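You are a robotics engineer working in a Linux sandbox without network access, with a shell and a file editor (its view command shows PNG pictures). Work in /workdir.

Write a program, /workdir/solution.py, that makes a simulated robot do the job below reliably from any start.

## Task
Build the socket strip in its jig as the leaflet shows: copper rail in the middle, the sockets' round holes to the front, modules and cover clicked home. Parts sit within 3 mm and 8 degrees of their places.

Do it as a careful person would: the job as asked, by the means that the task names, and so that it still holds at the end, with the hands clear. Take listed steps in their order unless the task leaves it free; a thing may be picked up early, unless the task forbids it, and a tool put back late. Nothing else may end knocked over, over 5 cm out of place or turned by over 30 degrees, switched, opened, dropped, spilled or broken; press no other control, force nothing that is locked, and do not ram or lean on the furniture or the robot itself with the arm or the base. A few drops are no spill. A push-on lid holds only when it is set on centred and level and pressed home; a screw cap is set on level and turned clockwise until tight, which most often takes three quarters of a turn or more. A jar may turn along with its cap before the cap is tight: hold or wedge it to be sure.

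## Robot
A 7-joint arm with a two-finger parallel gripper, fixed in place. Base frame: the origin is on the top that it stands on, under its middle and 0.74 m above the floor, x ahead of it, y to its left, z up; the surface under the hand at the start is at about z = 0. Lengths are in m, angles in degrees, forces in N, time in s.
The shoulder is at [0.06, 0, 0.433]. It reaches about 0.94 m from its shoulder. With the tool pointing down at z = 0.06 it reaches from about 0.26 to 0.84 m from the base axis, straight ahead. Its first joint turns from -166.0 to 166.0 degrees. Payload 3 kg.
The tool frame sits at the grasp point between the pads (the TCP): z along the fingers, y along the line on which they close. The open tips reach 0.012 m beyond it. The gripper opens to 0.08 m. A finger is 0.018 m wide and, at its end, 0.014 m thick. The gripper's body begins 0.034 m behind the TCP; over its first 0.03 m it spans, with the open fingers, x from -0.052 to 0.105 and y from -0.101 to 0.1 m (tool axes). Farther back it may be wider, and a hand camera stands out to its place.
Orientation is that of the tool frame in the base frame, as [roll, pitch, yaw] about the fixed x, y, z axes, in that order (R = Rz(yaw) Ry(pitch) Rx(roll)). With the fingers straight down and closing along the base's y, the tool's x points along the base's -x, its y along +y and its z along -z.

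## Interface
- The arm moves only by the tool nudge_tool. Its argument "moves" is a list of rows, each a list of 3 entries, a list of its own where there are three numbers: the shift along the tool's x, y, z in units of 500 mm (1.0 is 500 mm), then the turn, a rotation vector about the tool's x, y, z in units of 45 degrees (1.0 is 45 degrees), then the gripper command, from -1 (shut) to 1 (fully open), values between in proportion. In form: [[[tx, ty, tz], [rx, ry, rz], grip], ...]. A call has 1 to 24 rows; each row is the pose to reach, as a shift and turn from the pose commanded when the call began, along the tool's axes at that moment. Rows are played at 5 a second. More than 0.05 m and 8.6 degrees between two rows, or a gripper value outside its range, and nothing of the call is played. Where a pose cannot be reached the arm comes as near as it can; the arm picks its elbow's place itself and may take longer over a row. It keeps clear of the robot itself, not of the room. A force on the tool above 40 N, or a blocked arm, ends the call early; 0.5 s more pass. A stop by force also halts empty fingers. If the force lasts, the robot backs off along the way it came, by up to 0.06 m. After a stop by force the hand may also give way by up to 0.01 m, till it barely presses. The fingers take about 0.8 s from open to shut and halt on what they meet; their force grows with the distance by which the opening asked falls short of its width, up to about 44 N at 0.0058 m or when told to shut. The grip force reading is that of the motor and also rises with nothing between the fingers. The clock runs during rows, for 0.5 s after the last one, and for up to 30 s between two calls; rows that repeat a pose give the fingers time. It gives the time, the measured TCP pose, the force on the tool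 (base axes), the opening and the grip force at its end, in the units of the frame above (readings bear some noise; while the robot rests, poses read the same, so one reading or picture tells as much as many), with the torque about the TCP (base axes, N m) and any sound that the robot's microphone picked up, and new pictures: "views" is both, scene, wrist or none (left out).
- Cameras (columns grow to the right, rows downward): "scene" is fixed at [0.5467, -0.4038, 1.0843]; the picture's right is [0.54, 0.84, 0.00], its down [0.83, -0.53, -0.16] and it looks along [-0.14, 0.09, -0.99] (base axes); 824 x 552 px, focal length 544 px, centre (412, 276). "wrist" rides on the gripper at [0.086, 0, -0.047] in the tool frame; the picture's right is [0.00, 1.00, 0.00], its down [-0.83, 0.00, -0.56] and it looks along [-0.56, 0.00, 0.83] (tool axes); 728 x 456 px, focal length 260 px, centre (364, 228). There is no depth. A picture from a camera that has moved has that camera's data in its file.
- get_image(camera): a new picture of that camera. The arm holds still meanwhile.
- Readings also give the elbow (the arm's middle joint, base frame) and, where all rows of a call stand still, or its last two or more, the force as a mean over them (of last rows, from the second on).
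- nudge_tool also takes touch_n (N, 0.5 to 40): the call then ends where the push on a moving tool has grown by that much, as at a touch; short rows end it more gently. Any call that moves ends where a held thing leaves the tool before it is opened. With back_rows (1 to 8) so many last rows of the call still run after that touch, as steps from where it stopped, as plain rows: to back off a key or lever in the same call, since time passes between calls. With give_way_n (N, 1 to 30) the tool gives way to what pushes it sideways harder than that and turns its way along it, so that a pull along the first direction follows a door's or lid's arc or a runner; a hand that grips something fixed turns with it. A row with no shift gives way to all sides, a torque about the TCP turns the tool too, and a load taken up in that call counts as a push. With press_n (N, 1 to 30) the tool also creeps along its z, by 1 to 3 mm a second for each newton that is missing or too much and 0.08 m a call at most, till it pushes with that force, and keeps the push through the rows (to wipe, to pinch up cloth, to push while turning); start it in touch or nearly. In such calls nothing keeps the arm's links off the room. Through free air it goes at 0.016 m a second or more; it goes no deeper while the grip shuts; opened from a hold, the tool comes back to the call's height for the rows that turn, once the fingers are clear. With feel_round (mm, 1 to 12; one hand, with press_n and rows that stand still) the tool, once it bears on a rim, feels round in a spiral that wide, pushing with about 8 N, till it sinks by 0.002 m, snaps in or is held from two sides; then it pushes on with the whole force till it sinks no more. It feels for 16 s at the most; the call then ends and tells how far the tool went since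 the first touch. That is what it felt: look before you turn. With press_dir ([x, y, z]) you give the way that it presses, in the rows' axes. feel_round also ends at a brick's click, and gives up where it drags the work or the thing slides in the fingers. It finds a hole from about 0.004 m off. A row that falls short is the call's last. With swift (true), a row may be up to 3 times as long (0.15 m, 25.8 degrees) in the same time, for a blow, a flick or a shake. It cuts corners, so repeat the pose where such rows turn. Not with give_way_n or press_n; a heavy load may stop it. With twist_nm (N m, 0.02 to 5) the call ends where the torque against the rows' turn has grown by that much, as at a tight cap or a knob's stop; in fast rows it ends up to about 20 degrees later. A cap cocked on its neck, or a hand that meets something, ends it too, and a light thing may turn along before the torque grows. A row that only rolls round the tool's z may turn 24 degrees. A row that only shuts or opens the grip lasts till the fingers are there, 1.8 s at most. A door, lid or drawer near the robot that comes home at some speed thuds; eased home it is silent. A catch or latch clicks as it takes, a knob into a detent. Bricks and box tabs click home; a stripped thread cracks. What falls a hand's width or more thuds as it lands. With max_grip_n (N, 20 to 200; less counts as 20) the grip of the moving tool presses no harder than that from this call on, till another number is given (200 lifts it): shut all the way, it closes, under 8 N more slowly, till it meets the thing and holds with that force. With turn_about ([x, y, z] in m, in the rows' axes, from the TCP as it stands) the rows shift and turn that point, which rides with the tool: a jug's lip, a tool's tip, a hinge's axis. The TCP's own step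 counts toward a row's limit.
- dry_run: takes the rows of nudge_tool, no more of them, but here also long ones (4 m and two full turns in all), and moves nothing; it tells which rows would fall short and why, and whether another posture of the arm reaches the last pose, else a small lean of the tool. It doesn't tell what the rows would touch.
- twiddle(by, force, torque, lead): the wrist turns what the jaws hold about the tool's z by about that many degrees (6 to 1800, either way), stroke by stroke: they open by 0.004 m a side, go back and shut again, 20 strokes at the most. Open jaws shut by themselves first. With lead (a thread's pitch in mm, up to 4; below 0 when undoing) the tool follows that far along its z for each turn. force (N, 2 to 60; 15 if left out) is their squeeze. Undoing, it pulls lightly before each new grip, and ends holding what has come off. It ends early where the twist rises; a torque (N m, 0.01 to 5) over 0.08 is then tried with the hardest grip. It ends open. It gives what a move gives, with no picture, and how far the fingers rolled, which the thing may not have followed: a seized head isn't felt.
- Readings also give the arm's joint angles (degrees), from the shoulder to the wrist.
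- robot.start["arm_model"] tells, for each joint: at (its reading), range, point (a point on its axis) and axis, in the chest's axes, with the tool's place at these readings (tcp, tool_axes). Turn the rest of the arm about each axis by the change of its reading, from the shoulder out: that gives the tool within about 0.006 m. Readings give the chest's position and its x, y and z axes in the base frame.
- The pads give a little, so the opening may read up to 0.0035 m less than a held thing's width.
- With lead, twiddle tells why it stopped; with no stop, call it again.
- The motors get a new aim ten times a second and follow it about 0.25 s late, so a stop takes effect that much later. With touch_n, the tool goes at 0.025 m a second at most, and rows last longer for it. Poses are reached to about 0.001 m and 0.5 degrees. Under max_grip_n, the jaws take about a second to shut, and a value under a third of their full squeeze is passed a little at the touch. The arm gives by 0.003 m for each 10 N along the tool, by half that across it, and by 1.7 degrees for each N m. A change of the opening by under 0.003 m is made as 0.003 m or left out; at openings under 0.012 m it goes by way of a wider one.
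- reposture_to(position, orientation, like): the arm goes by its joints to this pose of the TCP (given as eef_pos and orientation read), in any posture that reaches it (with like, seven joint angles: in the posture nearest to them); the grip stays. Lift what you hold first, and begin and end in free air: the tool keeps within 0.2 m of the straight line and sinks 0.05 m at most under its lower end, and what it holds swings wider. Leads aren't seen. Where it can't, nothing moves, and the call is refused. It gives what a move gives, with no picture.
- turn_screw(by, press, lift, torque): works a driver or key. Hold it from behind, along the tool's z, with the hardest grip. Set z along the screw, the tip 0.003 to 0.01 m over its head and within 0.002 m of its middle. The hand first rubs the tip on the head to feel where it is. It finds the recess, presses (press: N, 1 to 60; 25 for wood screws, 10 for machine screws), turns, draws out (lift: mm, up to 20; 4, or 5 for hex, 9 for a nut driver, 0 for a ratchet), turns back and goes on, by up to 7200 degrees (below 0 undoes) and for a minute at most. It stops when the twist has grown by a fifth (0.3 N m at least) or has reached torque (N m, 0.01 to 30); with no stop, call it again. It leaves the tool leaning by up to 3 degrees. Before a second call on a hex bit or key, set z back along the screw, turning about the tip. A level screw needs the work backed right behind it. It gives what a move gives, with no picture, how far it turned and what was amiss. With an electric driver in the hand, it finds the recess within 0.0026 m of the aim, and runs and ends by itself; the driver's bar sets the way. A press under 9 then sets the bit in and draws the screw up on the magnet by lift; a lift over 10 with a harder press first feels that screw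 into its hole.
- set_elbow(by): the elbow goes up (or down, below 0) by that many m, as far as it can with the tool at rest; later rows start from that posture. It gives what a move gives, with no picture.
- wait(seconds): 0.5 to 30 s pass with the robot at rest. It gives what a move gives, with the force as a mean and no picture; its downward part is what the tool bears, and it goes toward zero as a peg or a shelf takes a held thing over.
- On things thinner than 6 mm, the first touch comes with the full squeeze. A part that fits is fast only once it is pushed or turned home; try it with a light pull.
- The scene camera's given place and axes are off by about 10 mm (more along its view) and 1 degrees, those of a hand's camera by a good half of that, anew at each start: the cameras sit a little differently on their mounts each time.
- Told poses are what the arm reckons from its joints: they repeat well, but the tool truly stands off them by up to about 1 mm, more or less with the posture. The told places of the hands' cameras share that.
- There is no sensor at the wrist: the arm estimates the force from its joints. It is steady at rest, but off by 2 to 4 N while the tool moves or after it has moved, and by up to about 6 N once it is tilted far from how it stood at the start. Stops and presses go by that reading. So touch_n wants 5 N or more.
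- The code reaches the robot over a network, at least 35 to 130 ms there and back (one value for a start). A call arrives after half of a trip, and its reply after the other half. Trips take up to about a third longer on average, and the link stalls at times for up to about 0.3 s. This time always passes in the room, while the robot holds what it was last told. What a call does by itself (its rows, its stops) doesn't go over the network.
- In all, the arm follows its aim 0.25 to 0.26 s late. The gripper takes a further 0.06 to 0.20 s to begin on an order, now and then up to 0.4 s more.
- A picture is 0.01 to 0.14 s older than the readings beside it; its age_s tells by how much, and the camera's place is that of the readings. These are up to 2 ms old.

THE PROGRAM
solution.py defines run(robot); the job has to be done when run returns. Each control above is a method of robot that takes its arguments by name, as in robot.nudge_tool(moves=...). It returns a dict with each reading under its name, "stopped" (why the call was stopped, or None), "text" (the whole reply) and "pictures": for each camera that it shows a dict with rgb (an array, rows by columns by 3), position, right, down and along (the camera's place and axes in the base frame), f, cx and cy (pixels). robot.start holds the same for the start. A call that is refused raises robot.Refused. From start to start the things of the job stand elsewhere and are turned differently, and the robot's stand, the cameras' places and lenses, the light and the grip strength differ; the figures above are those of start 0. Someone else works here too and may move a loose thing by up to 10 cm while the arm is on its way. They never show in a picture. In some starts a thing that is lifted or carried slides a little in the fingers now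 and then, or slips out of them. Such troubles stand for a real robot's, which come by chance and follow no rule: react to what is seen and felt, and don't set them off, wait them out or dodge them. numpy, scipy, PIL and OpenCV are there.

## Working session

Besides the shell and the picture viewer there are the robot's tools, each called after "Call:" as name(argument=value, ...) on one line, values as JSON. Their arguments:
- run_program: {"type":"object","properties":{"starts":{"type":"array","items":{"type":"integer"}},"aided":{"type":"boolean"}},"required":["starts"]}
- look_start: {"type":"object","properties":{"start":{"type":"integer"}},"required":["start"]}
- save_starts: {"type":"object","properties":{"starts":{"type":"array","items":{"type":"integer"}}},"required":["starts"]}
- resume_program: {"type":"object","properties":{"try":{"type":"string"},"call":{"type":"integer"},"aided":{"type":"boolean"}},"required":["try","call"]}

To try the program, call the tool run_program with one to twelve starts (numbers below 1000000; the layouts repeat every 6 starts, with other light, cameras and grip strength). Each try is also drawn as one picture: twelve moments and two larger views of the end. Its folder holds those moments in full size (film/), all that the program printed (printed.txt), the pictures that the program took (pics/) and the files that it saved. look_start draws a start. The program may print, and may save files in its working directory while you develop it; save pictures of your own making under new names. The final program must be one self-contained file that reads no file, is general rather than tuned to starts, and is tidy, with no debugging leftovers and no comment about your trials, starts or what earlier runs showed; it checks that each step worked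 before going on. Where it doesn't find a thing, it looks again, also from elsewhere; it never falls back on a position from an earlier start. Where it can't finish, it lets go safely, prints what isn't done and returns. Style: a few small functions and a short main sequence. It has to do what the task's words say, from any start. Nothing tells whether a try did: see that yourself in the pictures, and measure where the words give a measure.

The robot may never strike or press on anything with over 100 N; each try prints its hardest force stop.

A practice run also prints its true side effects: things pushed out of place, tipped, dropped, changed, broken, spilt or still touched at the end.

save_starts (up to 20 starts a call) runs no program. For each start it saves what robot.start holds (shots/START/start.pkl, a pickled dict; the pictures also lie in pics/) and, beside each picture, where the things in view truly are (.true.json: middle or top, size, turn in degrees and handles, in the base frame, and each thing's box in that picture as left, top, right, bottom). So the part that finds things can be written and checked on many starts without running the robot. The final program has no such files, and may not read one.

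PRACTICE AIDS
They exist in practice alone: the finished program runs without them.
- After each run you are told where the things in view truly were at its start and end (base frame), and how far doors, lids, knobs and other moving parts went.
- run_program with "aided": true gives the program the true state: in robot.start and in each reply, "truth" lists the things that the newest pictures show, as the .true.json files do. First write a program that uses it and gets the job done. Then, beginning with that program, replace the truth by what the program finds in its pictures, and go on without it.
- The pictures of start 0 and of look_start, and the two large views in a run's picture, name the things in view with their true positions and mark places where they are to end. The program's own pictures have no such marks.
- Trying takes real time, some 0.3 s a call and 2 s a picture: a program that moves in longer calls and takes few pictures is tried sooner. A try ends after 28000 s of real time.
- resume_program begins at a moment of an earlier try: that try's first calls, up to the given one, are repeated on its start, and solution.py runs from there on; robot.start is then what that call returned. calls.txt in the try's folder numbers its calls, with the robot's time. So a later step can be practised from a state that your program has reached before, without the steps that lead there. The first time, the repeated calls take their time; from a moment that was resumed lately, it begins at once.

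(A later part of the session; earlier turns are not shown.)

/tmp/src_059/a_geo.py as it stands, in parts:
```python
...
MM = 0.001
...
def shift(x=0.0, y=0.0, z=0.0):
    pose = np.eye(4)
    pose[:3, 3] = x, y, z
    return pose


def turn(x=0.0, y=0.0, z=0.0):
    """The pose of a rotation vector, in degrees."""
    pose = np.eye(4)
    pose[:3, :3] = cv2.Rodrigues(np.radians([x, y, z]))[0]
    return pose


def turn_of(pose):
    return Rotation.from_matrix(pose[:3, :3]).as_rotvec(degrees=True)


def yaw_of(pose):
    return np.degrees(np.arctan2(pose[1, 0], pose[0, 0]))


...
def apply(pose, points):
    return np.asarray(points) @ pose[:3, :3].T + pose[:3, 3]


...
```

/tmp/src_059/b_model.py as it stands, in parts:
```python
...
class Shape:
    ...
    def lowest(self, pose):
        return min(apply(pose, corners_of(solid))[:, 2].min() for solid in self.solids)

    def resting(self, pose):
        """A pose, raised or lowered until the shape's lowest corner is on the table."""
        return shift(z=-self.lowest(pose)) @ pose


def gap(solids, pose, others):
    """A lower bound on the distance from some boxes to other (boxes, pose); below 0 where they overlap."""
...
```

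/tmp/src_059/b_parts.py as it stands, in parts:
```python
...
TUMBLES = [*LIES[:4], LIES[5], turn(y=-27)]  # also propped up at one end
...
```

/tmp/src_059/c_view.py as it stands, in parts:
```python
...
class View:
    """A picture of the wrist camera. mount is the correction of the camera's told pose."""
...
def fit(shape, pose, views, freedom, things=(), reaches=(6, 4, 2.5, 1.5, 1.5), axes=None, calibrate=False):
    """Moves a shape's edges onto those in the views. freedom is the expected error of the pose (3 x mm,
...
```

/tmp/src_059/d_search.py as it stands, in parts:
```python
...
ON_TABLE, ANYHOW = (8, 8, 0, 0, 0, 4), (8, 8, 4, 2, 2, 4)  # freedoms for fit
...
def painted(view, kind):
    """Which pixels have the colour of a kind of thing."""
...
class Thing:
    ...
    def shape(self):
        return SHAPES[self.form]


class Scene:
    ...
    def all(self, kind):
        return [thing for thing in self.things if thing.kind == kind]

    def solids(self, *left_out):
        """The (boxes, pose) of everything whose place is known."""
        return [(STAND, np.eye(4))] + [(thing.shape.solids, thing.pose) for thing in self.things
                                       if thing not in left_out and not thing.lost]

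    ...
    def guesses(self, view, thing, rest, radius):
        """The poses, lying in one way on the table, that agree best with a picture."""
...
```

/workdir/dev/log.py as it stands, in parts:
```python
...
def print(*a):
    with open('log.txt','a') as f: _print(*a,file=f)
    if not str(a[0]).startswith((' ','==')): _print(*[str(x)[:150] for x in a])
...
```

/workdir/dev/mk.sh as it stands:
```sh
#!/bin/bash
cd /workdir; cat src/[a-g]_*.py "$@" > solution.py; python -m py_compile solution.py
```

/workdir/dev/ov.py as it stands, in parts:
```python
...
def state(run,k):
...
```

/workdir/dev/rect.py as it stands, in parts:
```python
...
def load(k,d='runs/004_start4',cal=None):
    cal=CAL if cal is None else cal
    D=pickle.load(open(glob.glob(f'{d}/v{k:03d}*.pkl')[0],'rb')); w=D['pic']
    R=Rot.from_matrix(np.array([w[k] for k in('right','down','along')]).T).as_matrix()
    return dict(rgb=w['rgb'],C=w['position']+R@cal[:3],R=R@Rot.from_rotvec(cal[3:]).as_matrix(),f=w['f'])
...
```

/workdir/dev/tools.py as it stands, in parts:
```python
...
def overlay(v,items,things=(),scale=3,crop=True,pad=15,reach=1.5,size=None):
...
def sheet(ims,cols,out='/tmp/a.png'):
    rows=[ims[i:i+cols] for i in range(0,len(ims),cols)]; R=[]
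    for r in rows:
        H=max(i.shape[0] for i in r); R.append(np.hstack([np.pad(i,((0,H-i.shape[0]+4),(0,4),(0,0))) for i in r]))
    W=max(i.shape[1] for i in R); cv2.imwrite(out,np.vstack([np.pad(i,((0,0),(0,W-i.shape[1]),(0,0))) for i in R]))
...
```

```bash
cd /workdir && cat src/f_arm.py; ls runs/060_start127 runs/060_start127/pics | head -100 | tr '\n' ' '; tail -45 runs/060_start127/calls.txt | cut -c1-150; echo; tail -32 runs/060_start128/calls.txt | cut -c1-150; ls runs/060_start128/pics | tail -24 | tr '\n' ' '
```

```text
# ---------------------------------------------------------------- the arm

class Mishap(Exception):
    """A step went wrong and can be tried again."""


class Arm:
    """Moves the tool. Its poses are those that go with the wrist camera's told place."""

    def __init__(self, robot):
        self.robot, self.reply, self.opening = robot, robot.start, robot.start["width"]
        self.chain, self.mount, self.bias = Chain(robot.start), np.zeros(6), np.zeros(3)
        self.aim, self.snapped, self.emptied = self.pose, False, False

    @property
    def pose(self):
        pose = shift(*self.bias + self.reply["eef_pos"])
        pose[:3, :3] = Rotation.from_euler("xyz", self.reply["orientation"], degrees=True).as_matrix()
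        return pose

    @property
    def joints(self):
        return np.array(self.reply["joint angles"])

    @property
    def width(self):
        return self.reply["width"]

    def note(self, reply):
        self.reply = reply
        self.snapped |= "snap" in str(reply.get("heard"))
        self.emptied |= "left the tool" in str(reply["stopped"])

    def move(self, goal, step=0.04, rest=0, **options):
        """Goes straight to a pose. Tells whether it got there without a stop."""
        change = inverse(self.aim) @ goal
        along, about = change[:3, 3], turn_of(change)
        count = min(22, 1 + int(max(np.linalg.norm(along) / step, np.linalg.norm(about) / 8)))
        grip = float(np.clip(self.opening / 0.04 - 1, -1, 1))
        shares = np.linspace(0, 1, count + 1)[1:]
        rows = [[list(along * share / 0.5), list(about * share / 45), grip] for share in shares]
        self.note(self.robot.nudge_tool(moves=rows + rows[-1:] * rest, **options))
        arrived = not self.reply["stopped"] and not any("reach" in key for key in self.reply)
        self.aim = goal if arrived else self.pose
        return arrived

    def settle(self, goal, **options):
        """Goes to a pose, then makes up for what the joints fall short by."""
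        arrived = self.move(goal, rest=1, **options)
        for _ in range(3):
            miss = (self.pose - goal)[:3, 3] * [1, 1, 0]
            if not arrived or np.linalg.norm(miss) < 0.5 * MM:
                break
            self.aim = shift(*0.7 * miss) @ goal
            arrived = self.move(goal, rest=1)
        return arrived

    def grip(self, opening):
        self.opening = opening
        self.move(self.aim, rest=2)

    def swing(self, joints, short=False):
        """Goes to a posture by the joints. If that is refused it goes in short stages,
        and straight where one of those is refused too. Tells whether it got there."""
        goal = self.chain.tool(joints)
        angles = Rotation.from_matrix(goal[:3, :3]).as_euler("xyz", degrees=True)
        try:
            self.note(self.robot.reposture_to(position=list(goal[:3, 3]), orientation=list(angles), like=list(joints)))
        except self.robot.Refused:
            stages = np.linspace(self.joints, joints, 2 + int(np.abs(joints - self.joints).max() / 15))[1:]
            return self.move(goal) if short else all(self.swing(stage, short=True) for stage in stages)
        self.aim = self.pose
        return not self.reply["stopped"]

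    def look(self):
        view = View(self.robot.get_image(camera="wrist")["pictures"]["wrist"], self.width, self.mount)
        self.bias, self.aim = view.tool[:3, 3] - self.reply["eef_pos"], view.tool
        return view
runs/060_start127: calls.txt film film.png pics printed.txt solution.py  runs/060_start127/pics: 000_scene.json 000_scene.png 000_wrist.json 000_wrist.png 004_wrist.json 004_wrist.png 006_wrist.json 006_wrist.png 009_wrist.json 009_wrist.png 011_wrist.json 011_wrist.png 014_wrist.json 014_wrist.png 016_wrist.json 016_wrist.png 018_wrist.json 018_wrist.png 021_wrist.json 021_wrist.png 023_wrist.json 023_wrist.png 026_wrist.json 026_wrist.png 028_wrist.json 028_wrist.png 032_wrist.json 032_wrist.png 041_wrist.json 041_wrist.png 054_wrist.json 054_wrist.png 057_wrist.json 057_wrist.png 065_wrist.json 065_wrist.png 078_wrist.json 078_wrist.png 082_wrist.json 082_wrist.png 089_wrist.json 089_wrist.png 103_wrist.json 103_wrist.png 107_wrist.json 107_wrist.png 114_wrist.json 114_wrist.png 134_wrist.json 134_wrist.png 137_wrist.json 137_wrist.png 146_wrist.json 146_wrist.png 159_wrist.json 159_wrist.png 162_wrist.json 162_wrist.png 171_wrist.json 171_wrist.png 182_wrist.json 182_wrist.png 185_wrist.json 185_wrist.png 194_wrist.json 194_wrist.png 206_wrist.json 206_wrist.png 209_wrist.json 209_wrist.png 218_wrist.json 218_wrist.png 228_wrist.json 228_wrist.png 231_wrist.json 231_wrist.png 246_wrist.json 246_wrist.png 256_wrist.json 256_wrist.png 267_wrist.json 267_wrist.png 272_wrist.json 272_wrist.png 287_wrist.json 287_wrist.png 295_wrist.json 295_wrist.png 305_wrist.json 305_wrist.png 310_wrist.json 350 520.5 s get_image
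351 528.7 s reposture_to
352 529.9 s reposture_to
353 531.1 s nudge_tool
354 531.1 s get_image
355 533.4 s nudge_tool
356 535.8 s nudge_tool
357 537.1 s nudge_tool
358 538.3 s nudge_tool
359 540.6 s reposture_to
360 543.6 s reposture_to
361 544.5 s nudge_tool
362 546.0 s nudge_tool
363 547.4 s nudge_tool
364 548.5 s nudge_tool
365 550.2 s reposture_to
366 554.3 s reposture_to
367 555.4 s reposture_to
368 556.7 s nudge_tool
369 556.8 s get_image
370 559.5 s nudge_tool
371 561.8 s nudge_tool
372 563.4 s nudge_tool
373 564.5 s nudge_tool
374 567.7 s reposture_to
375 568.4 s nudge_tool
376 569.7 s nudge_tool
377 573.2 s reposture_to
378 573.3 s get_image
379 575.7 s reposture_to
380 577.8 s reposture_to
381 577.9 s get_image
382 581.5 s reposture_to
383 584.8 s reposture_to
384 584.8 s get_image
385 608.0 s reposture_to
386 608.0 s get_image
387 634.5 s reposture_to
388 634.6 s get_image
389 661.9 s reposture_to
390 662.0 s get_image
391 687.0 s reposture_to
392 689.2 s reposture_to
393 689.2 s get_image
394 713.3 s nudge_tool

363 545.0 s nudge_tool
364 545.8 s nudge_tool
365 547.8 s nudge_tool
366 549.0 s nudge_tool
367 549.1 s get_image
368 550.6 s reposture_to
369 553.3 s reposture_to
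370 554.9 s nudge_tool
371 555.0 s get_image
372 557.5 s nudge_tool
373 559.9 s nudge_tool
374 561.5 s nudge_tool
375 562.7 s nudge_tool
376 565.2 s reposture_to
377 566.1 s nudge_tool
378 567.4 s nudge_tool
379 570.1 s reposture_to
380 570.2 s get_image
381 572.4 s reposture_to
382 574.4 s reposture_to
383 574.5 s get_image
384 577.2 s reposture_to
385 577.3 s get_image
386 586.2 s reposture_to
387 586.3 s get_image
388 597.4 s reposture_to
389 597.4 s get_image
390 610.1 s reposture_to
391 610.2 s get_image
392 625.5 s reposture_to
393 625.5 s get_image
394 640.8 s nudge_tool
385_wrist.json 385_wrist.png 389_wrist.json 389_wrist.png 399_wrist.json 399_wrist.png 409_wrist.json 409_wrist.png 413_wrist.json 413_wrist.png 422_wrist.json 422_wrist.png 426_wrist.json 426_wrist.png 428_wrist.json 428_wrist.png 430_wrist.json 430_wrist.png 432_wrist.json 432_wrist.png 435_wrist.json 435_wrist.png 437_wrist.json 437_wrist.png 
```

```bash
cd /workdir && ls runs/060_start127/pics/*.png | tail -12; ls runs/060_start128/pics/*.png | tail -10; cat dev/res.py; cat /tmp/body5.py; cat dev/log.py; cat dev/ed.py; cat dev/ov.py; ls dev; sed -n 28,85p src/g_job.py | sed -n 25,60p
```

```text
runs/060_start127/pics/364_wrist.png
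runs/060_start127/pics/373_wrist.png
runs/060_start127/pics/389_wrist.png
runs/060_start127/pics/393_wrist.png
runs/060_start127/pics/409_wrist.png
runs/060_start127/pics/419_wrist.png
runs/060_start127/pics/422_wrist.png
runs/060_start127/pics/425_wrist.png
runs/060_start127/pics/428_wrist.png
runs/060_start127/pics/430_wrist.png
runs/060_start127/pics/433_wrist.png
runs/060_start127/pics/436_wrist.png
runs/060_start128/pics/399_wrist.png
runs/060_start128/pics/409_wrist.png
runs/060_start128/pics/413_wrist.png
runs/060_start128/pics/422_wrist.png
runs/060_start128/pics/426_wrist.png
runs/060_start128/pics/428_wrist.png
runs/060_start128/pics/430_wrist.png
runs/060_start128/pics/432_wrist.png
runs/060_start128/pics/435_wrist.png
runs/060_start128/pics/437_wrist.png
"""python dev/res.py RUN K body.py : builds solution.py that resumes at look K of a run"""
import sys,glob,pickle,base64,os,re,zlib
d=sorted(glob.glob(f'/workdir/runs/{sys.argv[1]}*'))[0]; k=int(sys.argv[2]); D=pickle.load(open(f'{d}/v{k:03d}.pkl','rb')); D.pop('pic')
s=int(d.split('start')[1])
f=f'{d}/start.pkl' if os.path.exists(f'{d}/start.pkl') else f'/workdir/shots/{s}/start.pkl'
S=pickle.load(open(f,'rb')); D['start']={x:S[x] for x in ('arm_model','chest position')}
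calls=[l.split()[0] for l in open(f'{d}/calls.txt') if 'get_image' in l]
open('/tmp/state.py','w').write(f'''
import base64,zlib
_D=pickle.loads(zlib.decompress(base64.b64decode({base64.b64encode(zlib.compress(pickle.dumps(D)))!r})))
def restore(robot):
    robot.start.update(_D['start']); job=Assembly(robot); job.arm.mount[:]=_D['mount']; job.scene.bench=_D['bench']; job.scene.vacant=_D.get('vacant',[])
    for kind,pose,ih,seated in _D['things']:
        t=Thing(kind,pose); t.seated=seated; t.in_hand=ih; job.scene.things.append(t)
        if ih is not None: job.load=t; job.arm.opening=0
        if kind=='jig' or kind=='shell' and seated: job.base=t
    job.scene.enough=_D.get('enough',.46)
    for t,l in zip(job.scene.things,_D.get('lost',())): t.lost=l
    for t,l in zip(job.scene.things,_D.get('forms',())): t.form=l
    return job
''')
os.system(f'/workdir/dev/mk.sh dev/log.py /tmp/state.py {sys.argv[3]}'); print('try',os.path.basename(d),'call',calls[k-1])

def run(robot):
    job=restore(robot); job.arm.opening=job.arm.width; job.arm.look()
    kind,*place=STEPS[sum(t.seated for t in job.scene.things)]
    try: job.install(kind,shift(*np.multiply(place,MM)))
    except Failure as e: print('Stopped',e)
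    job.stand_down()


# ======== development logging ========
import pickle, time, sys
np.set_printoptions(suppress=True, linewidth=200, precision=1)
_print=print
def print(*a):
    with open('log.txt','a') as f: _print(*a,file=f)
    if not str(a[0]).startswith((' ','==')): _print(*[str(x)[:150] for x in a])
_J=[None]; _N=[0]; _T0=time.time()
def _d(A,B):
    D=inverse(A)@B; return np.r_[D[:3,3]*1000,turn_of(D)].round(1)
def _p(T): return f"({T[0,3]*1000:.1f},{T[1,3]*1000:.1f},{T[2,3]*1000:.1f}) yaw {yaw_of(T):.1f} tilt {np.degrees(np.arccos(np.clip(abs(T[2,2]),0,1))):.1f}"
def _wrap(cls,name):
    def deco(f):
        old=getattr(cls,name); setattr(cls,name,lambda s,*a,**k:f(old,s,*a,**k))
    return deco
_fit=fit; _S=[]
def fit(*a,**k):
    r=_fit(*a,**k); _S.append(r); return r
def _tail(s):
    r=s.reply; return f"t{r['time_s']:.0f} F{r['wrist_force']} w{r['width']*1000:.1f} g{r['grip_force']}"+''.join(f' {k}={v}' for k,v in r.items() if v and (k in('heard','stopped') or 'reach' in k or 'hardest' in k))
@_wrap(Arm,'look')
def _(old,s):
    g=s.robot.get_image; got=[]
    class R:
        def get_image(_,**k): got.append(g(**k)); return got[0]
    r=s.robot; s.robot=R(); v=old(s); s.robot=r; _N[0]+=1; v.name=str(_N[0]); J=_J[0]
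    pickle.dump({'pic':got[0]['pictures']['wrist'],'width':s.width,'mount':s.mount.copy(),'bench':J.scene.bench,'vacant':J.scene.vacant,'enough':J.scene.enough,'lost':[t.lost for t in J.scene.things],'forms':[t.form for t in J.scene.things],'truth':got[0].get('truth'),'things':[(t.kind,t.pose,t.in_hand if t is J.load else None,t.seated) for t in J.scene.things],'joints':s.joints},open(f'v{_N[0]:03d}.pkl','wb'))
    print(f'  look v{_N[0]} bias',s.bias*1000)
    for t in J.scene.things:
        if t.lost or t.form==FLAT:
            for x in got[0].get('truth') or []:
                if np.linalg.norm(np.subtract(x['centre'][:2],t.pose[:2,3]))<.12 and t.kind in x['name'].replace('strip ',''): print('  TRUTH',x['name'],x['centre'],x['yaw'],'tilt',x['tilt'],x['foot_top_z'])
    return v
@_wrap(Arm,'move')
def _(old,s,goal,*a,**k):
    r=old(s,goal,*a,**k); print('    move',sys._getframe(2).f_code.co_name,_d(goal,s.pose),_tail(s)); return r
@_wrap(Arm,'swing')
def _(old,s,q,**kw):
    g=s.robot.reposture_to; rb=s.robot
    class R:
        Refused=rb.Refused; nudge_tool=staticmethod(rb.nudge_tool)
        def reposture_to(_,**k):
            try: return g(**k)
            except rb.Refused as e: print(' '*bool(kw)+'!   refused',str(e),s.joints.round()); raise
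    s.robot=R(); r=old(s,q,**kw); s.robot=rb; print('    swing' if r else '!   swing',q.round(),s.joints.round() if np.abs(s.joints-q).max()>10 else '','off',np.abs(s.joints-q).max().round(),f'z{s.pose[2,3]*1000:.0f}',_tail(s)); return r
_gi=Grasp.__init__
def _g(s,k,*w): _gi(s,k,*w); s.way=tuple(int(x) for x in w[:4])
Grasp.__init__=_g
@_wrap(Assembly,'__init__')
def _(old,s,r): _J[0]=s; pickle.dump({k:v for k,v in r.start.items() if k!='pictures'},open('start.pkl','wb')); old(s,r)
@_wrap(Scene,'best_fit')
def _(old,s,t,*a):
    r=old(s,t,*a); s.last=getattr(s,'last',[])+[round(float(r[1]),2)]; return r
@_wrap(Scene,'evidence')
def _(old,s,*a):
    r=old(s,*a); s.last[-1]=(s.last[-1],round(float(r),2)); return r
@_wrap(Scene,'find')
def _(old,s,t,views,*a,**k):
    P=t.pose; s.last=[]; t0=time.time(); r=old(s,t,views,*a,**k); print('  find' if r else '  NOFIND',t.kind,s.last,_p(t.pose),_d(P,t.pose) if t in s.things else '',f'{time.time()-t0:.0f}s'); return r
@_wrap(Scene,'recover')
def _(old,s,t,views):
    s.last=[]; t0=time.time(); r=old(s,t,views); print('  recover' if r else '  NORECOVER',t.form,s.last,_p(t.pose),f'{time.time()-t0:.0f}s'); return r
@_wrap(Assembly,'hunt')
def _(old,s,t): old(s,t); print('  hunted',t.form,_p(t.pose),t.lost,[round(float(x[1]),2) for x in _S[-3:]])
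@_wrap(Planner,'drag')
def _(old,s,t,*a):
    t0=time.time(); r=old(s,t,*a); print('  drag',r and [_p(x) for y in r for x in y],f'{time.time()-t0:.0f}s'); return r
@_wrap(Assembly,'calibrate')
def _(old,s,v): r=old(s,v); print(f'  mount{len(v)}',s.arm.mount.round(2).tolist(),'share',round(_S[-1][1],2),_p(s.base.pose)); return r
@_wrap(Assembly,'find_rails')
def _(old,s,v): s.scene.last=[]; old(s,v); print('  rails',s.scene.last,[(t.kind,_p(t.pose)) for t in s.scene.things[-3:]])
@_wrap(Assembly,'choose')
def _(old,s,*a):
    t0=time.time(); r=old(s,*a); print('  plan',r[0].kind,_p(r[0].pose),r[1] and r[1].way,'via '+_p(r[2][0]) if r[2] is not None else '',s.planner.margin*1000,f'{time.time()-t0:.0f}s'); return r
@_wrap(Assembly,'measure_load')
def _(old,s,v):
    P=v.tool@s.load.in_hand; n=len(_S); r=old(s,v); print('  load',_d(P,s.load.pose),round(_S[n][1],2),[(round(float(x[1]),2),_d(P,x[0]).tolist()) for x in sorted(_S[n+1:],key=lambda r:-r[1])[:1]]); return r
@_wrap(Assembly,'measure_base')
def _(old,s,v):
    P=s.base.pose; old(s,v); print('  base',_d(P,_S[-1][0]),round(_S[-1][1],2))
@_wrap(Assembly,'sits')
def _(old,s,part,place):
    r=old(s,part,place); print('  sits' if r else '! sits',part.kind,_d(s.base.pose@place,_S[-1][0]),round(_S[-1][1],2)); return r
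@_wrap(Assembly,'install')
def _(old,s,kind,place): print('==',kind,f'real {time.time()-_T0:.0f}s'); return old(s,kind,place)
_ste=slid_to_end
def slid_to_end(v,P):
    r=_ste(v,P); print('  end',_d(P,r)[0]); return r
@_wrap(Assembly,'bed_rail')
def _(old,s,*a):
    r=old(s,*a); print('  bed' if r else '! bed',r); return r
_shine=Scene.shine
def _sh(s,r,P,m,v):
    x=_shine(s,r,P,m,v); print('  shine',m,r.form,round(x,2),_p(P)); return x
Scene.shine=_sh
@_wrap(Planner,'rake')
def _(old,s,*a):
    t0=time.time(); r=old(s,*a); print('  rake',r and (r[0].way,[_p(x) for x in r[1][1:4]]),f'{time.time()-t0:.0f}s'); return r
def sub(f,a,b,n=1):
    s=open(f).read(); assert s.count(a)>=1,(f,a); open(f,'w').write(s.replace(a,b) if n==0 else s.replace(a,b,n))
def between(f,a,b,new):
    s=open(f).read(); i=s.index(a); j=s.index(b,i); open(f,'w').write(s[:i]+new+s[j:])
p,c,d,e,f,g,l=['/workdir/'+x for x in ('src/b_parts.py','src/c_view.py','src/d_search.py','src/e_plan.py','src/f_arm.py','src/g_job.py','dev/log.py')]
exec(open('/workdir/dev/tools.py').read())
np.set_printoptions(suppress=True,linewidth=160)
def state(run,k):
    f=sorted(glob.glob(f'/workdir/runs/{run}*/v{int(k):03d}.pkl'))[0]; D=pickle.load(open(f,'rb'))
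    v=View(D['pic'],D['width'],D['mount'].copy()); sc=Scene(); sc.bench=D['bench']; sc.load=None; sc.enough=D.get('enough',.46); v.truth=D.get('truth')
    for kind,pose,ih,seated in D['things']:
        t=Thing(kind,pose); t.seated=seated; t.in_hand=ih; sc.things.append(t)
        if ih is not None: t.pose=v.tool@ih; sc.load=t
    for t,l,f in zip(sc.things,D.get('lost',()),D.get('forms',())): t.lost=l; t.form=f
    v.joints=D['joints']
    return v,sc
def raw(v,x0,y0,x1,y1,s):
    return cv2.resize(np.clip(v.rgb[y0:y1,x0:x1,::-1],0,255).astype(np.uint8),None,fx=s,fy=s,interpolation=cv2.INTER_CUBIC)
arm0.py
calib0.py
data.py
drop.py
drop2.py
drop3.py
e1.py
e2.py
e3.py
e4.py
ed.py
l.sh
l_cover.py
l_jig.py
l_mod.py
l_rail.py
l_shell.py
log.py
mk.sh
mont.py
ov.py
pics.py
r69.py
rect.py
res.py
t_57.py
t_71.py
t_acc.py
t_bad.py
t_boot.py
t_cal.py
t_case.py
t_case2.py
t_gap.py
t_ins.py
t_joint.py
t_joint2.py
t_lens.py
t_moved.py
t_near.py
t_near2.py
t_plan.py
t_press.py
t_rake.py
t_rake2.py
t_right.py
t_search.py
t_tip.py
t_wide.py
t_wide2.py
tomo.py
tools.py
x0.py
x1.py
xlib.py
    def views_from(self, stations):
        """Pictures from those of the tool's poses that it can get to."""
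        for pose in stations:
            with contextlib.suppress(Mishap):
                self.travel(pose)
                yield self.arm.look()

    # ---- finding the kit

    def overviews(self):
        """Pictures from high above the work that the room's camera looks at, then from beside it."""
        camera = self.robot.start["pictures"]["scene"]
        middle = camera["position"] - np.multiply(camera["along"], camera["position"][2] / camera["along"][2])
        shoulder = shift(*self.arm.chain.points[0, :2])
        bearing = np.degrees(np.arctan2(*(middle - shoulder[:3, 3])[1::-1]))
        self.arm.opening = 12 * MM
        self.arm.move(raised(self.arm.aim, max(0, 0.42 - self.arm.aim[2, 3])))
        return self.views_from(station(shoulder @ turn(z=bearing + side), 0.45, 0, 0.55, heading, 34)
                               for side in (0, 15, -15) for heading in (90, 270))

    def find_jig(self, more):
        """Finds the jig in two pictures taken opposite ways round. It lies halfway between
        where they show it, and the difference gives a first correction of the camera's mount."""
        for views in zip(more, more):
            jig, twin = Thing("jig", np.eye(4)), Thing("jig", np.eye(4))
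            if self.scene.find(jig, views[:1], 1.0) and self.scene.find(twin, views[1:], 1.0):
                error = (twin.pose - jig.pose)[:3, 3] / 2
                if np.linalg.norm(error) > 40 * MM or jig.pose[:3, 0] @ twin.pose[:3, 0] < 0.99:
                    continue
                jig.pose, self.arm.mount[:3] = shift(*error) @ jig.pose, error @ views[0].told[:3, :3] / MM
                self.base, self.scene.things = jig, [jig]
                self.scene.learn_bench(views[0], jig)
                return list(views)
        raise Failure("the jig wasn't found")
```

```bash
cd /workdir && python - <<'E'
from PIL import Image
fs=[f'runs/060_start127/pics/{n}_wrist.png' for n in (419,422,425,428)]+[f'runs/060_start128/pics/{n}_wrist.png' for n in (422,428)]
W=Image.new('RGB',(728*2,456*3))
for i,f in enumerate(fs): W.paste(Image.open(f),(728*(i%2),456*(i//2)))
W.save('/tmp/m.png')
E
cat dev/tools.py; cat dev/drop.py dev/drop2.py dev/drop3.py; grep -n "def calibrate" -A32 src/g_job.py
```

```text
import pickle,glob,sys,os
for f in sorted(glob.glob('/workdir/src/[a-e]_*.py')): exec(open(f).read())
MOUNT4=np.array([3.27,3.91,2.43,-0.227,0.038,-0.062])
def loadv(d,k,mount):
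    D=pickle.load(open(glob.glob(f'/workdir/runs/{d}/v{k:03d}*.pkl')[0],'rb')); v=View(D['pic'],D['width'],mount); v.name=f'{d}/{k}'; v.truth=D.get('truth'); return v
def overlay(v,items,things=(),scale=3,crop=True,pad=15,reach=1.5,size=None):
    P=[]
    for shape,T in items:
        pts=apply(T,shape.points); s=v.sees(pts,things)&shape.shows(v.camera[:3,3],T)
        if s.any():
            pl,n,w=v.edges(pts[s],(shape.tangents@T[:3,:3].T)[s],shape.bright[s],reach); P.append((v.project(pts[s]),pl,w))
    if not P: return np.zeros((50,50,3),np.uint8)
    px,pl,w=[np.concatenate(a) for a in zip(*P)]
    lo=np.maximum(px.min(0)-pad,0).astype(int) if crop else np.array([0,0]); hi=np.minimum(px.max(0)+pad,[728,456]).astype(int) if crop else np.array([728,456])
    if size: scale=min(size[0]/(hi-lo)[0],size[1]/(hi-lo)[1])
    im=cv2.resize(np.clip(v.rgb[lo[1]:hi[1],lo[0]:hi[0],::-1],0,255).astype(np.uint8),None,fx=scale,fy=scale,interpolation=cv2.INTER_CUBIC)
    for p,q,ww in zip(px,pl,w):
        good=ww*np.exp(-((p-q)**2).sum())>0.4
        cv2.circle(im,tuple(np.round(((p-lo+0.5)*scale-0.5)*8).astype(int)),9,(0,255,0) if good else (255,0,255),-1,cv2.LINE_AA,3)
    return im
def sheet(ims,cols,out='/tmp/a.png'):
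    rows=[ims[i:i+cols] for i in range(0,len(ims),cols)]; R=[]
    for r in rows:
        H=max(i.shape[0] for i in r); R.append(np.hstack([np.pad(i,((0,H-i.shape[0]+4),(0,4),(0,0))) for i in r]))
    W=max(i.shape[1] for i in R); cv2.imwrite(out,np.vstack([np.pad(i,((0,0),(0,W-i.shape[1]),(0,0))) for i in R]))
def show(T): return f"{(T[:3,3]*1000).round(2)} {turn_of(T@turn(z=-yaw_of(T)))[:2].round(2)} yaw {yaw_of(T):.2f}"
def learn(make,P0,groups,fixed=(),iters=6,sig=1.0,viewsig=0.25,reaches=(3,2,1.5,1.5,1.5,1.5),zsig=0.3):
    """groups: list of [pose, views, things]; optimises model parameters, poses, small per-view shifts"""
    names=[k for k in P0 if k not in fixed]; P=dict(P0)
    def raw(P):
        s,e,*_=make(type('p',(),P)); return s,np.array([np.r_[a,b,c] for a,b,c in e],float)
    vs=[(gi,v) for gi,g in enumerate(groups) for v in g[1]]; off=np.zeros((len(vs),3))
    for reach in reaches:
        s,E=raw(P); sol=np.array(s)*MM
        cnt=np.clip(np.linalg.norm(E[:,3:6]-E[:,:3],axis=1)/2,1,40).astype(int)
        ei=np.repeat(np.arange(len(E)),cnt); fr=np.concatenate([(np.arange(c)+.5)/c for c in cnt])[:,None]
        pts=lambda E:(E[ei,:3]*(1-fr)+E[ei,3:6]*fr)*MM
        p0=pts(E); tg=unit(E[ei,3:6]-E[ei,:3]); dP=[(pts(raw({**P,k:P[k]+.01})[1])-p0)/.01 for k in names]
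        n=len(names)+6*len(groups)+3*len(vs); A=[];b=[];W=[];EI=[]
        for vi,(gi,v) in enumerate(vs):
            T=shift(*off[vi]*MM)@groups[gi][0]; X=apply(T,p0); seen=v.sees(X,[(sol,T),*groups[gi][2]])
            if seen.sum()<5: continue
            pl,nr,w=v.edges(X[seen],(tg@T[:3,:3].T)[seen],E[ei,6][seen],reach)
            f=lambda X:((v.project(X[seen])-pl)*nr).sum(1); r=f(X); J=np.zeros((len(r),n))
            for k,d in enumerate(dP): J[:,k]=(f(apply(T,p0+d*.01))-r)/.01
            for k in range(6): J[:,len(names)+6*gi+k]=(f(apply(nudged(T,np.eye(6)[k]*.01),p0))-r)/.01
            for k in range(3): J[:,len(names)+6*len(groups)+3*vi+k]=(f(X+np.eye(3)[k]*1e-5)-r)/.01
            A.append(J);b.append(r);W.append(w);EI.append(ei[seen])
        A,b,W,EI=map(np.concatenate,(A,b,W,EI))
        sg=np.r_[np.full(len(names),sig),np.tile([5,5,zsig,.05,.05,3],len(groups)),np.full(3*len(vs),viewsig)]
        x0=np.r_[[P[k]-P0[k] for k in names],np.concatenate([[0,0,(g[0][2,3]-(g[3] if len(g)>3 else 0))*1000,*turn_of(turn(z=-yaw_of(g[0]))@g[0])[:2],0] for g in groups]),off.ravel()]; st=np.zeros(n)
        for _ in range(5):
            w=W/(1+((b+A@st)/(reach/3))**2)*0.3; H=A.T*w@A+np.diag(sg**-2); st=-np.linalg.solve(H,A.T*w@b+x0/sg**2)
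        for k,d in zip(names,st): P[k]+=d
        for gi,g in enumerate(groups): g[0]=nudged(g[0],st[len(names)+6*gi:][:6])
        off+=st[len(names)+6*len(groups):].reshape(-1,3)
    sd=np.sqrt(np.diag(np.linalg.inv(H)))
    print(' '.join(f'{k}={P[k]:.2f}({s:.2f})' for k,s in zip(names,sd))); 
    for g in groups: print('  pose',show(g[0]))
    r=b+A@st; print('  share',np.mean(W*np.exp(-r**2)).round(3),'view offsets',off.std(0).round(2))
    learn.edge=[(i,np.mean((W*np.exp(-r**2))[EI==i]) if (EI==i).any() else np.nan) for i in range(len(E))]; learn.off=off
    return P
def mk(make,P,spacing=2.0): 
    s,e=make(type('p',(),P)); return Shape(s,e,spacing)

# ======== forced drops ========
import os
_dropped=set(); _rng=[None]
DROP=RAILS; NSTEPS=4
@_wrap(Assembly,'take')
def _(old,s,part,grasp):
    old(s,part,grasp)
    if _rng[0] is None: _rng[0]=np.random.default_rng(int(time.time()*1000)%100000)
    r=_rng[0]
    if part.kind in DROP and id(part) not in _dropped:
        _dropped.add(id(part)); J=s.base.pose
        d=J[:3,:3]@np.array([r.uniform(-12,20),r.uniform(-45,8),r.uniform(-10,5)])*MM
        rot=[r.uniform(-22,22),r.uniform(-5,5),r.uniform(-6,6)]
        print('  DROP',d*1000,np.round(rot))
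        s.arm.move(shift(*d)@s.arm.aim@turn(*rot),rest=1); s.arm.grip(s.arm.width+.016); s.arm.grip(0); s.arm.emptied=True; s.check_load()
STEPS=STEPS[:NSTEPS]

# ======== forced drops ========
import os
_dropped=set(); _rng=[None]
@_wrap(Assembly,'take')
def _(old,s,part,grasp):
    old(s,part,grasp)
    if _rng[0] is None: _rng[0]=np.random.default_rng(int(time.time()*1000)%100000)
    r=_rng[0]
    if part.kind!='brass' and id(part) not in _dropped:
        _dropped.add(id(part)); J=s.base.pose
        to=(J[:3,3]-s.arm.aim[:3,3])*[1,1,0]
        d=unit(to)*r.uniform(0,40)*MM+[0,0,r.uniform(-10,10)*MM]
        if part.kind=='copper': d=d*0.1
        rot=[r.uniform(-3,3),r.uniform(-6,6),r.uniform(-6,6)]
        print('  DROP',d*1000,np.round(rot))
        s.arm.move(shift(*d)@s.arm.aim@turn(*rot),rest=1); s.arm.grip(s.arm.width+.016); s.arm.grip(0); s.arm.emptied=True; s.check_load()

# ======== forced tumbles ========
_dropped=set(); _rng=[None]
@_wrap(Assembly,'take')
def _(old,s,part,grasp):
    old(s,part,grasp)
    if _rng[0] is None: _rng[0]=np.random.default_rng(int(time.time()*1000)%100000)
    r=_rng[0]
    if part.kind in MODULES and part.kind not in _dropped:
        _dropped.add(part.kind); J=s.base.pose
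        to=(J[:3,3]-s.arm.aim[:3,3])*[1,1,0]
        d=unit(to)*r.uniform(0,30)*MM+[0,0,r.uniform(10,25)*MM]
        rot=[r.choice([-1,1])*r.uniform(0,22),r.uniform(10,25),r.uniform(-6,6)]
        goal=shift(*d)@s.arm.aim@turn(*rot)
        q=s.arm.chain.solve(goal)
        if q is None or not s.planner.clear(s.arm.joints,q,s.arm.width,part,MM): rot=[0,0,0]; goal=raised(s.arm.aim,.02)
        print('  DROP',d*1000,np.round(rot))
        s.arm.move(goal,rest=1); s.arm.grip(s.arm.width+.016); s.arm.grip(0); s.arm.emptied=True; s.check_load()
87:    def calibrate(self, views):
88-        """Corrects the camera's mount and the jig's pose, and learns how well edges show."""
89-        jig = self.base
90-        jig.pose, share = fit(jig.shape, jig.pose, views, ON_TABLE, self.scene.solids(jig),
91-                              reaches=(8, 6, 4, 2.5, 1.5, 1.5), calibrate=True)
92-        self.scene.enough = 0.64 * share
93-        if share < 0.45:
94-            raise Failure("the jig couldn't be measured")
95-
96-    def discover(self, kind, views, more):
97-        """Adds a thing to the scene; takes more pictures until one shows it."""
98-        thing = Thing(kind, self.base.pose)
99-        while not self.scene.find(thing, views, 0.7):
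100-            views.insert(0, next(more, None))
101-            if views[0] is None:
102-                raise Failure(f"the {kind} wasn't found")
103-        self.scene.things.append(thing)
104-
105-    def survey(self):
106-        """Finds the jig, calibrates the camera on it, then finds the rest of the kit."""
107-        more = self.overviews()
108-        views = self.find_jig(more)
109-        self.calibrate(views)
110-        self.discover("leaflet", views, more)
111-        for view in self.views_from(station(self.base.pose, *place) for place in JIG_STATIONS):
112-            views.append(view)
113-            self.calibrate(views)
114-        self.calibrate(views)
115-        views[:0] = self.views_from(station(self.base.pose, *place) for place in TABLE_STATIONS)
116-        more = self.views_from(station(self.base.pose, x, y, 0.25, heading, 34) for heading in (270, 180, 90)
117-                               for x in (0.25, -0.25, 0) for y in (-0.08, 0.1))
118-        for kind in ("rack", "cover", *(step[0] for step in STEPS if step[0] not in ("cover", *RAILS))):
119-            self.discover(kind, views, more)
```

View /tmp/m.png

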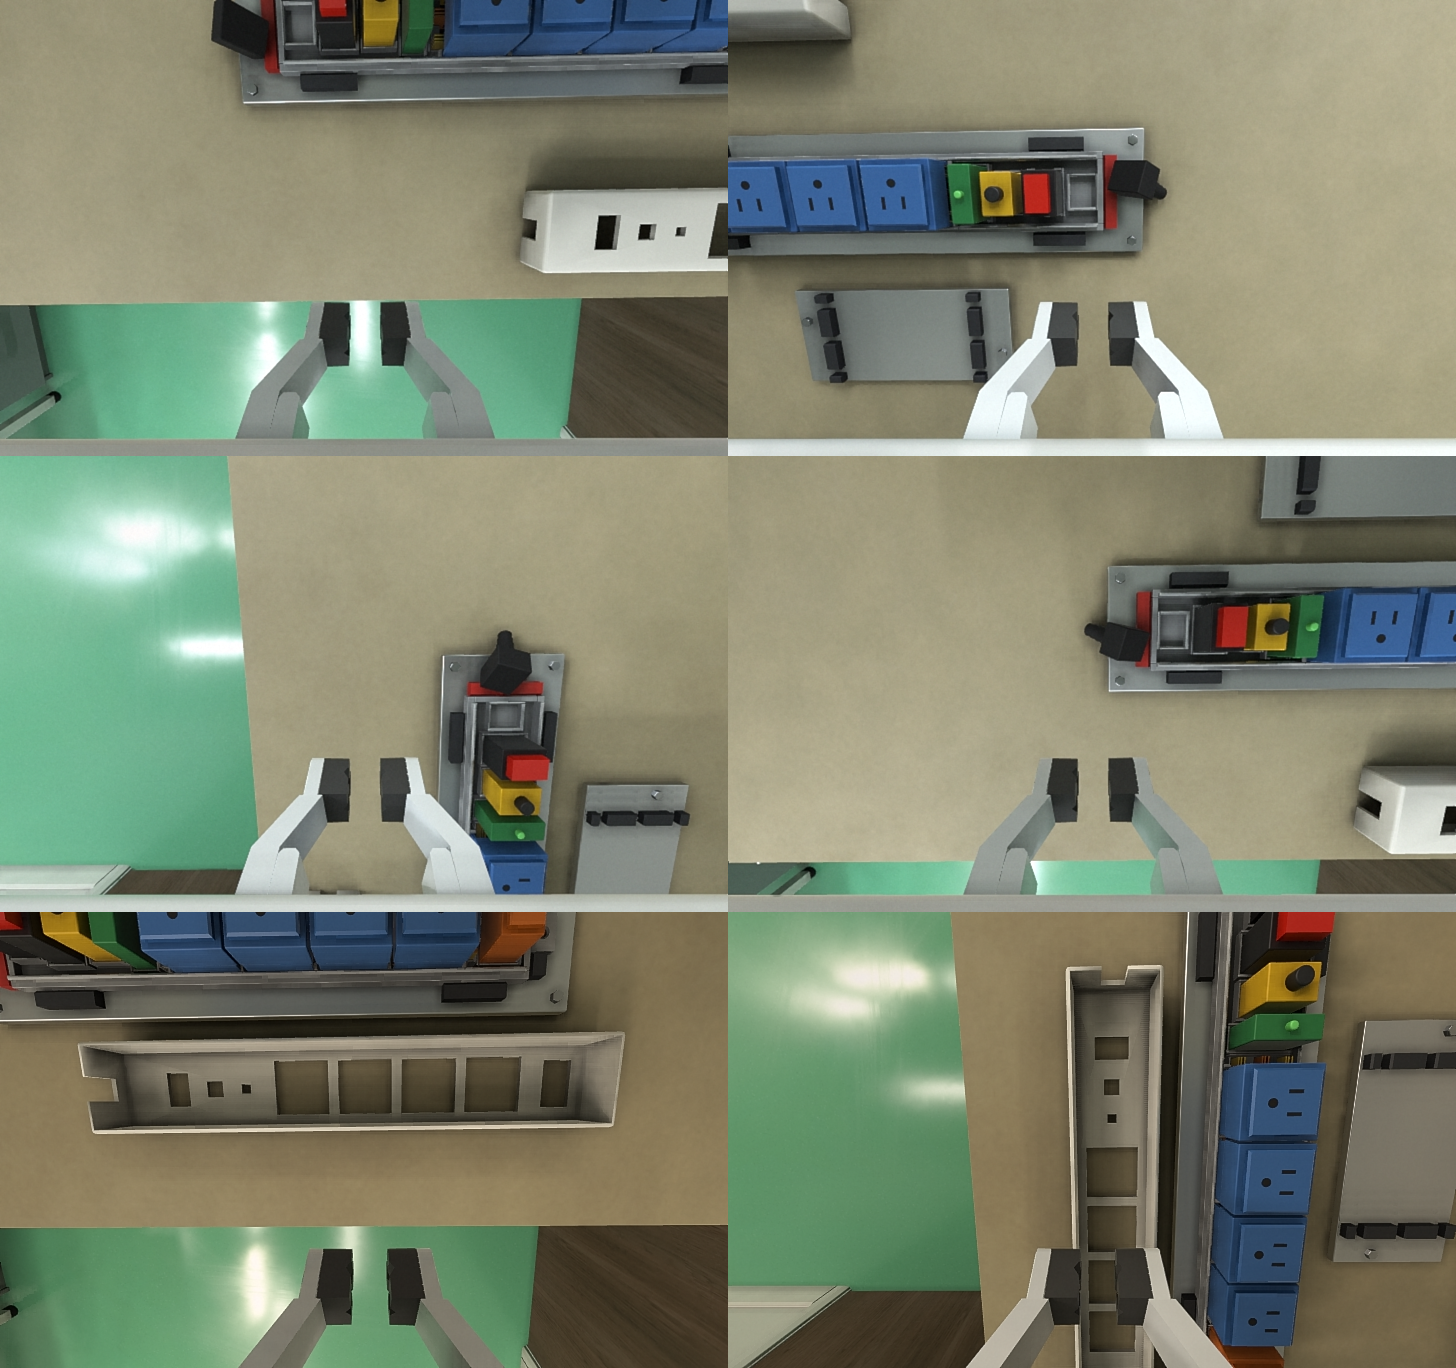

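```bash
cd /workdir && dev/mk.sh dev/log.py
```

```text
(no output)
```

Call:
run_program(starts=[127,128], aided=true)

```text
start 127: the program ran to its end; ended at 806 s after 509 calls; force stops 0; side effects: none; picture: runs/061_start127/film.png
truly, at the start (base frame, m): bottom shell middle [0.3, -0.684, 0.007], turned 91.0 degrees; brass rail middle [0.08, -0.45, 0.013], turned 90.0 degrees; copper rail middle [0.05, -0.45, 0.013], turned 90.0 degrees; brass rail middle [0.11, -0.45, 0.013], turned 90.0 degrees; cord boot middle [0.133, -0.191, 0.014], turned 115.0 degrees; socket module middle [0.179, -0.705, 0.018], turned 91.0 degrees; socket module middle [0.201, -0.776, 0.018], turned 92.0 degrees; socket module middle [0.044, -0.643, 0.018], turned 67.0 degrees; socket module middle [0.112, -0.792, 0.018], turned 72.0 degrees; switch module middle [0.212, -0.14, 0.019], turned 114.0 degrees; breaker module middle [0.278, -0.236, 0.02], turned 60.0 degrees; charger module middle [-0.004, -0.37, 0.018], turned 107.0 degrees; surge module middle [0.03, -0.22, 0.018], turned 95.0 degrees; strip cover middle [0.343, -0.267, 0.016], turned 90.0 degrees; leaflet middle [-0.159, -0.505, 0.133], turned 87.0 degrees
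truly, at the end (base frame, m): bottom shell middle [0.2, -0.442, 0.015], turned 90.0 degrees; cord boot middle [0.2, -0.617, 0.026], turned 90.0 degrees; socket module middle [0.2, -0.395, 0.03], turned 90.0 degrees; socket module middle [0.2, -0.44, 0.03], turned 90.0 degrees; socket module middle [0.2, -0.349, 0.03], turned 90.0 degrees; socket module middle [0.2, -0.486, 0.03], turned 90.0 degrees; switch module middle [0.2, -0.577, 0.031], turned 90.0 degrees; breaker module middle [0.2, -0.55, 0.032], turned 90.0 degrees; charger module middle [0.2, -0.303, 0.03], turned 90.0 degrees; surge module middle [0.2, -0.527, 0.03], turned 90.0 degrees; strip cover middle [0.2, -0.451, 0.032], turned 90.0 degrees; leaflet middle [-0.159, -0.505, 0.133], turned 87.0 degrees
brass: the fingers are empty
socket: it didn't go in
socket: it didn't go in
!   swing [-75.  35.   0. 125.   0.  20.  15.] [-70.  59.  -1.  81.   2.  40. -58.] off 73.0 z78 t485 F[-1.1, 0.2, 0.5] w0.0 g20.7 stopped=the held thing left the tool; the commanded pose is now the measured one
surge: the fingers are empty
switch: the fingers are empty
boot: the fingers are empty

start 128: the program ran to its end; ended at 650 s after 429 calls; force stops 0; side effects: none; picture: runs/061_start128/film.png
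truly, at the start (base frame, m): bottom shell middle [0.176, -0.364, 0.007], turned 2.0 degrees; brass rail middle [0.4, -0.13, 0.013], turned 0.0 degrees; copper rail middle [0.4, -0.1, 0.013], turned 0.0 degrees; brass rail middle [0.4, -0.16, 0.013], turned 0.0 degrees; cord boot middle [0.754, -0.121, 0.014], turned -6.0 degrees; socket module middle [0.13, -0.247, 0.018], turned -6.0 degrees; socket module middle [0.04, -0.205, 0.018], turned 8.0 degrees; socket module middle [0.256, -0.1, 0.018], turned 31.0 degrees; socket module middle [0.145, -0.152, 0.018], turned -6.0 degrees; switch module middle [0.684, -0.141, 0.019], turned 24.0 degrees; breaker module middle [0.759, -0.294, 0.02], turned 18.0 degrees; charger module middle [0.543, -0.143, 0.018], turned -8.0 degrees; surge module middle [0.658, -0.206, 0.018], turned -10.0 degrees; strip cover middle [0.609, -0.356, 0.016], turned 0.0 degrees; leaflet middle [0.421, 0.053, 0.133], turned 1.0 degrees
truly, at the end (base frame, m): bottom shell middle [0.409, -0.25, 0.015], turned 0.0 degrees; cord boot middle [0.235, -0.251, 0.026], turned 0.0 degrees; socket module middle [0.365, -0.25, 0.03], turned 0.0 degrees; socket module middle [0.457, -0.25, 0.03], turned 0.0 degrees; socket module middle [0.411, -0.25, 0.03], turned 0.0 degrees; socket module middle [0.503, -0.25, 0.03], turned 0.0 degrees; switch module middle [0.274, -0.25, 0.031], turned 0.0 degrees; breaker module middle [0.301, -0.25, 0.032], turned 0.0 degrees; charger module middle [0.548, -0.25, 0.03], turned 0.0 degrees; surge module middle [0.324, -0.25, 0.03], turned 0.0 degrees; strip cover middle [0.4, -0.25, 0.032], turned 0.0 degrees; leaflet middle [0.421, 0.053, 0.133], turned 1.0 degrees
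socket: the fingers are empty
```

```bash
cd /workdir && cat runs/060_start127/pics/422_wrist.json; cat > dev/t_127.py <<'E'
exec(open('/workdir/dev/ov.py').read())
import json,time
from PIL import Image
def pic(run,n,mount):
    d=glob.glob(f'/workdir/runs/{run}*')[0]; J=json.load(open(f'{d}/pics/{n:03d}_wrist.json')); J['rgb']=np.array(Image.open(f'{d}/pics/{n:03d}_wrist.png').convert('RGB'))
    return View(J,.012,mount)
def last(run):
    k=int(sorted(glob.glob(f'/workdir/runs/{run}*/v*.pkl'))[-1][-7:-4]); return state(run,k)
E
python - <<'E'
exec(open('/workdir/dev/t_127.py').read())
v,sc=last('061_start127'); print(sc.enough,[(t.kind,t.seated,t.lost) for t in sc.things])
cover=sc.all('cover')[0]; cover.pose=shift(.343,-.267)@turn(z=90); cover.seated=False
boot=sc.all('boot')[0]; boot.seated=False; boot.lost=True; boot.pose=shift(.2,-.603)@turn(z=90)
V=[pic('060_start127',n,v.mount) for n in (419,422,425,428,430,433,436)]
for n in (3,4,5):
    views=V[:n][::-1]; t0=time.time()
    rests=[shift(z=l*MM)@boot.shape.resting(t) for t in TUMBLES for l in (0,11)]
    G=[(i,g) for i,r in enumerate(rests) for g in sc.guesses(views[0],boot,r,.4)]
    R=[(i,*fit(boot.shape,g,views,ANYHOW,sc.solids(boot))) for i,g in G]
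    R.sort(key=lambda r:-r[2])
    print(n,len(G),time.time()-t0)
    for i,P,s in R[:6]: print('  ',i,round(s,2),(P[:3,3]*1000).round(1),turn_of(turn(z=-yaw_of(P))@P).round(),round(yaw_of(P)),'gap',round(gap(boot.shape.solids,P,sc.solids(boot))*1000,1),'low',round(boot.shape.lowest(P)*1000,1))
E
```

```text
{"position": [0.2064, -0.6112, 0.2004], "right": [0.0006, -1.0, -0.0004], "down": [-0.9867, -0.0007, 0.1621], "along": [-0.1621, 0.0003, -0.9867], "f": 259.5, "cx": 364.0, "cy": 228.0, "age_s": 0.076}0.49326052394161607 [('jig', False, False), ('leaflet', False, False), ('rack', False, False), ('cover', False, False), ('shell', True, False), ('socket', True, False), ('socket', True, False), ('socket', True, False), ('socket', True, False), ('charger', True, False), ('surge', True, False), ('switch', True, False), ('breaker', True, False), ('boot', True, False), ('brass', True, False), ('brass', True, False), ('copper', True, False)]
3 48 17.01568865776062
   7 0.37 [ 220.4 -617.2   21.2] [-90.  -1.  -1.] -5 gap -7.7 low 10.5
   9 0.36 [ 215.5 -607.1   37.9] [180.  -0.   1.] 6 gap -6.8 low 10.1
   5 0.34 [ 209.8 -592.7   19.1] [89.  0. -0.] 10 gap -8.6 low 8.4
   11 0.31 [ 105.6 -532.8   10.5] [ -0. -30.  -0.] 91 gap 0.4 low 4.8
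   11 0.31 [ 112.2 -533.1   11. ] [  1. -30.   0.] 91 gap 0.8 low 5.2
   11 0.31 [  92.5 -534.4   13. ] [  0. -30.   0.] 90 gap 3.4 low 7.6
4 48 19.16752815246582
   6 0.44 [ 155.1 -640.5    4.5] [-91.   2.   2.] -91 gap -14.8 low -6.8
   7 0.39 [ 232.7 -602.6   25.2] [-90.  -4.  -4.] 0 gap -4.9 low 13.8
   3 0.39 [ 217.2 -591.8   19.2] [ 127.    4. -124.] 88 gap -7.1 low 9.7
   5 0.36 [ 232.5 -564.7   21.5] [90. -0.  0.] 0 gap -9.3 low 10.8
   8 0.36 [ 417.3 -926.4   26.4] [180.  -0.   0.] -98 gap 291.8 low -1.3
   5 0.36 [ 232.7 -571.5   21.7] [90. -1.  1.] -1 gap -5.1 low 10.9
5 48 21.079174518585205
   5 0.43 [ 213.8 -600.7   17.1] [91.  0. -0.] -90 gap -8.7 low 6.0
   7 0.39 [ 186.2 -601.3   18. ] [-90.   0.   0.] -90 gap -9.7 low 7.3
   3 0.39 [ 217.8 -583.    19.1] [ 18.  87. -18.] -67 gap -6.6 low 10.3
   9 0.37 [ 200.8 -598.9   38.9] [-179.   -0.   -5.] -87 gap -13.4 low 10.7
   3 0.37 [ 217.5 -610.5   19.1] [-5. 88.  5.] 83 gap -6.7 low 10.3
   7 0.35 [ 177.6 -585.3   20.7] [-90.  -0.  -0.] -173 gap -8.3 low 9.9
```

```bash
cd /workdir && cat >> dev/t_127.py <<'E'
def case127():
    v,sc=last('061_start127')
    cover=sc.all('cover')[0]; cover.pose=shift(.343,-.267)@turn(z=90); cover.seated=False
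    boot=sc.all('boot')[0]; boot.seated=False; boot.lost=True; boot.pose=shift(.2,-.603)@turn(z=90)
    return sc,boot,[pic('060_start127',n,v.mount) for n in (419,422,425,428,430,433,436)]
def case128():
    v,sc=last('061_start128')
    cover=sc.all('cover')[0]; cover.pose=shift(.4,-.25); cover.seated=False; cover.lost=True
    return sc,cover,[pic('060_start128',n,v.mount) for n in (422,426,428,430,432,435,437)]
E
python - <<'E'
exec(open('/workdir/dev/t_127.py').read())
sc,boot,V=case127(); views=V[:4]
R=[]
for p in (-20,-30,-45,-60):
  for r in (0,90,-90,180):
    P=turn(z=67)@turn(y=p)@turn(x=r); P=shift(*(np.array([.2035,-.641,.022])-apply(P,[0,0,.0138])))@P
    Q,s=fit(boot.shape,P,views,(8,8,4,6,6,6),sc.solids(boot)); R.append((s,p,r,Q))
R.sort(key=lambda r:-r[0])
for s,p,r,P in R[:6]: print(round(s,2),p,r,(P[:3,3]*1000).round(1),Rotation.from_matrix(P[:3,:3]).as_euler('xyz',degrees=True).round(),'gap',round(gap(boot.shape.solids,P,sc.solids(boot))*1000,1),'low',round(boot.shape.lowest(P)*1000,1))
P=R[0][3]
sheet([overlay(v,[(boot.shape,P)],sc.solids(boot),size=(300,300)) for v in views]+[cv2.resize(np.uint8(painted(v,'boot'))[...,None].repeat(3,2)*255,None,fx=.45,fy=.45) for v in views],4)
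E
```

```text
0.43 -45 0 [ 210.3 -629.6   14.5] [  5. -43.  69.] gap -1.5 low 0.4
0.41 -45 90 [ 192.5 -636.1   29.3] [ 99. -43.  68.] gap 3.8 low 1.2
0.31 -45 -90 [ 219.  -643.5   26.5] [-82. -43.  69.] gap 3.5 low 2.1
0.31 -30 180 [ 204.7 -646.    37.1] [179. -35.  70.] gap -1.2 low 1.2
0.27 -60 -90 [ 219.  -645.    27.9] [-81. -59.  64.] gap -2.4 low -2.0
0.26 -30 90 [ 192.8 -636.3   25.9] [ 99. -35.  65.] gap 0.8 low 1.0
```

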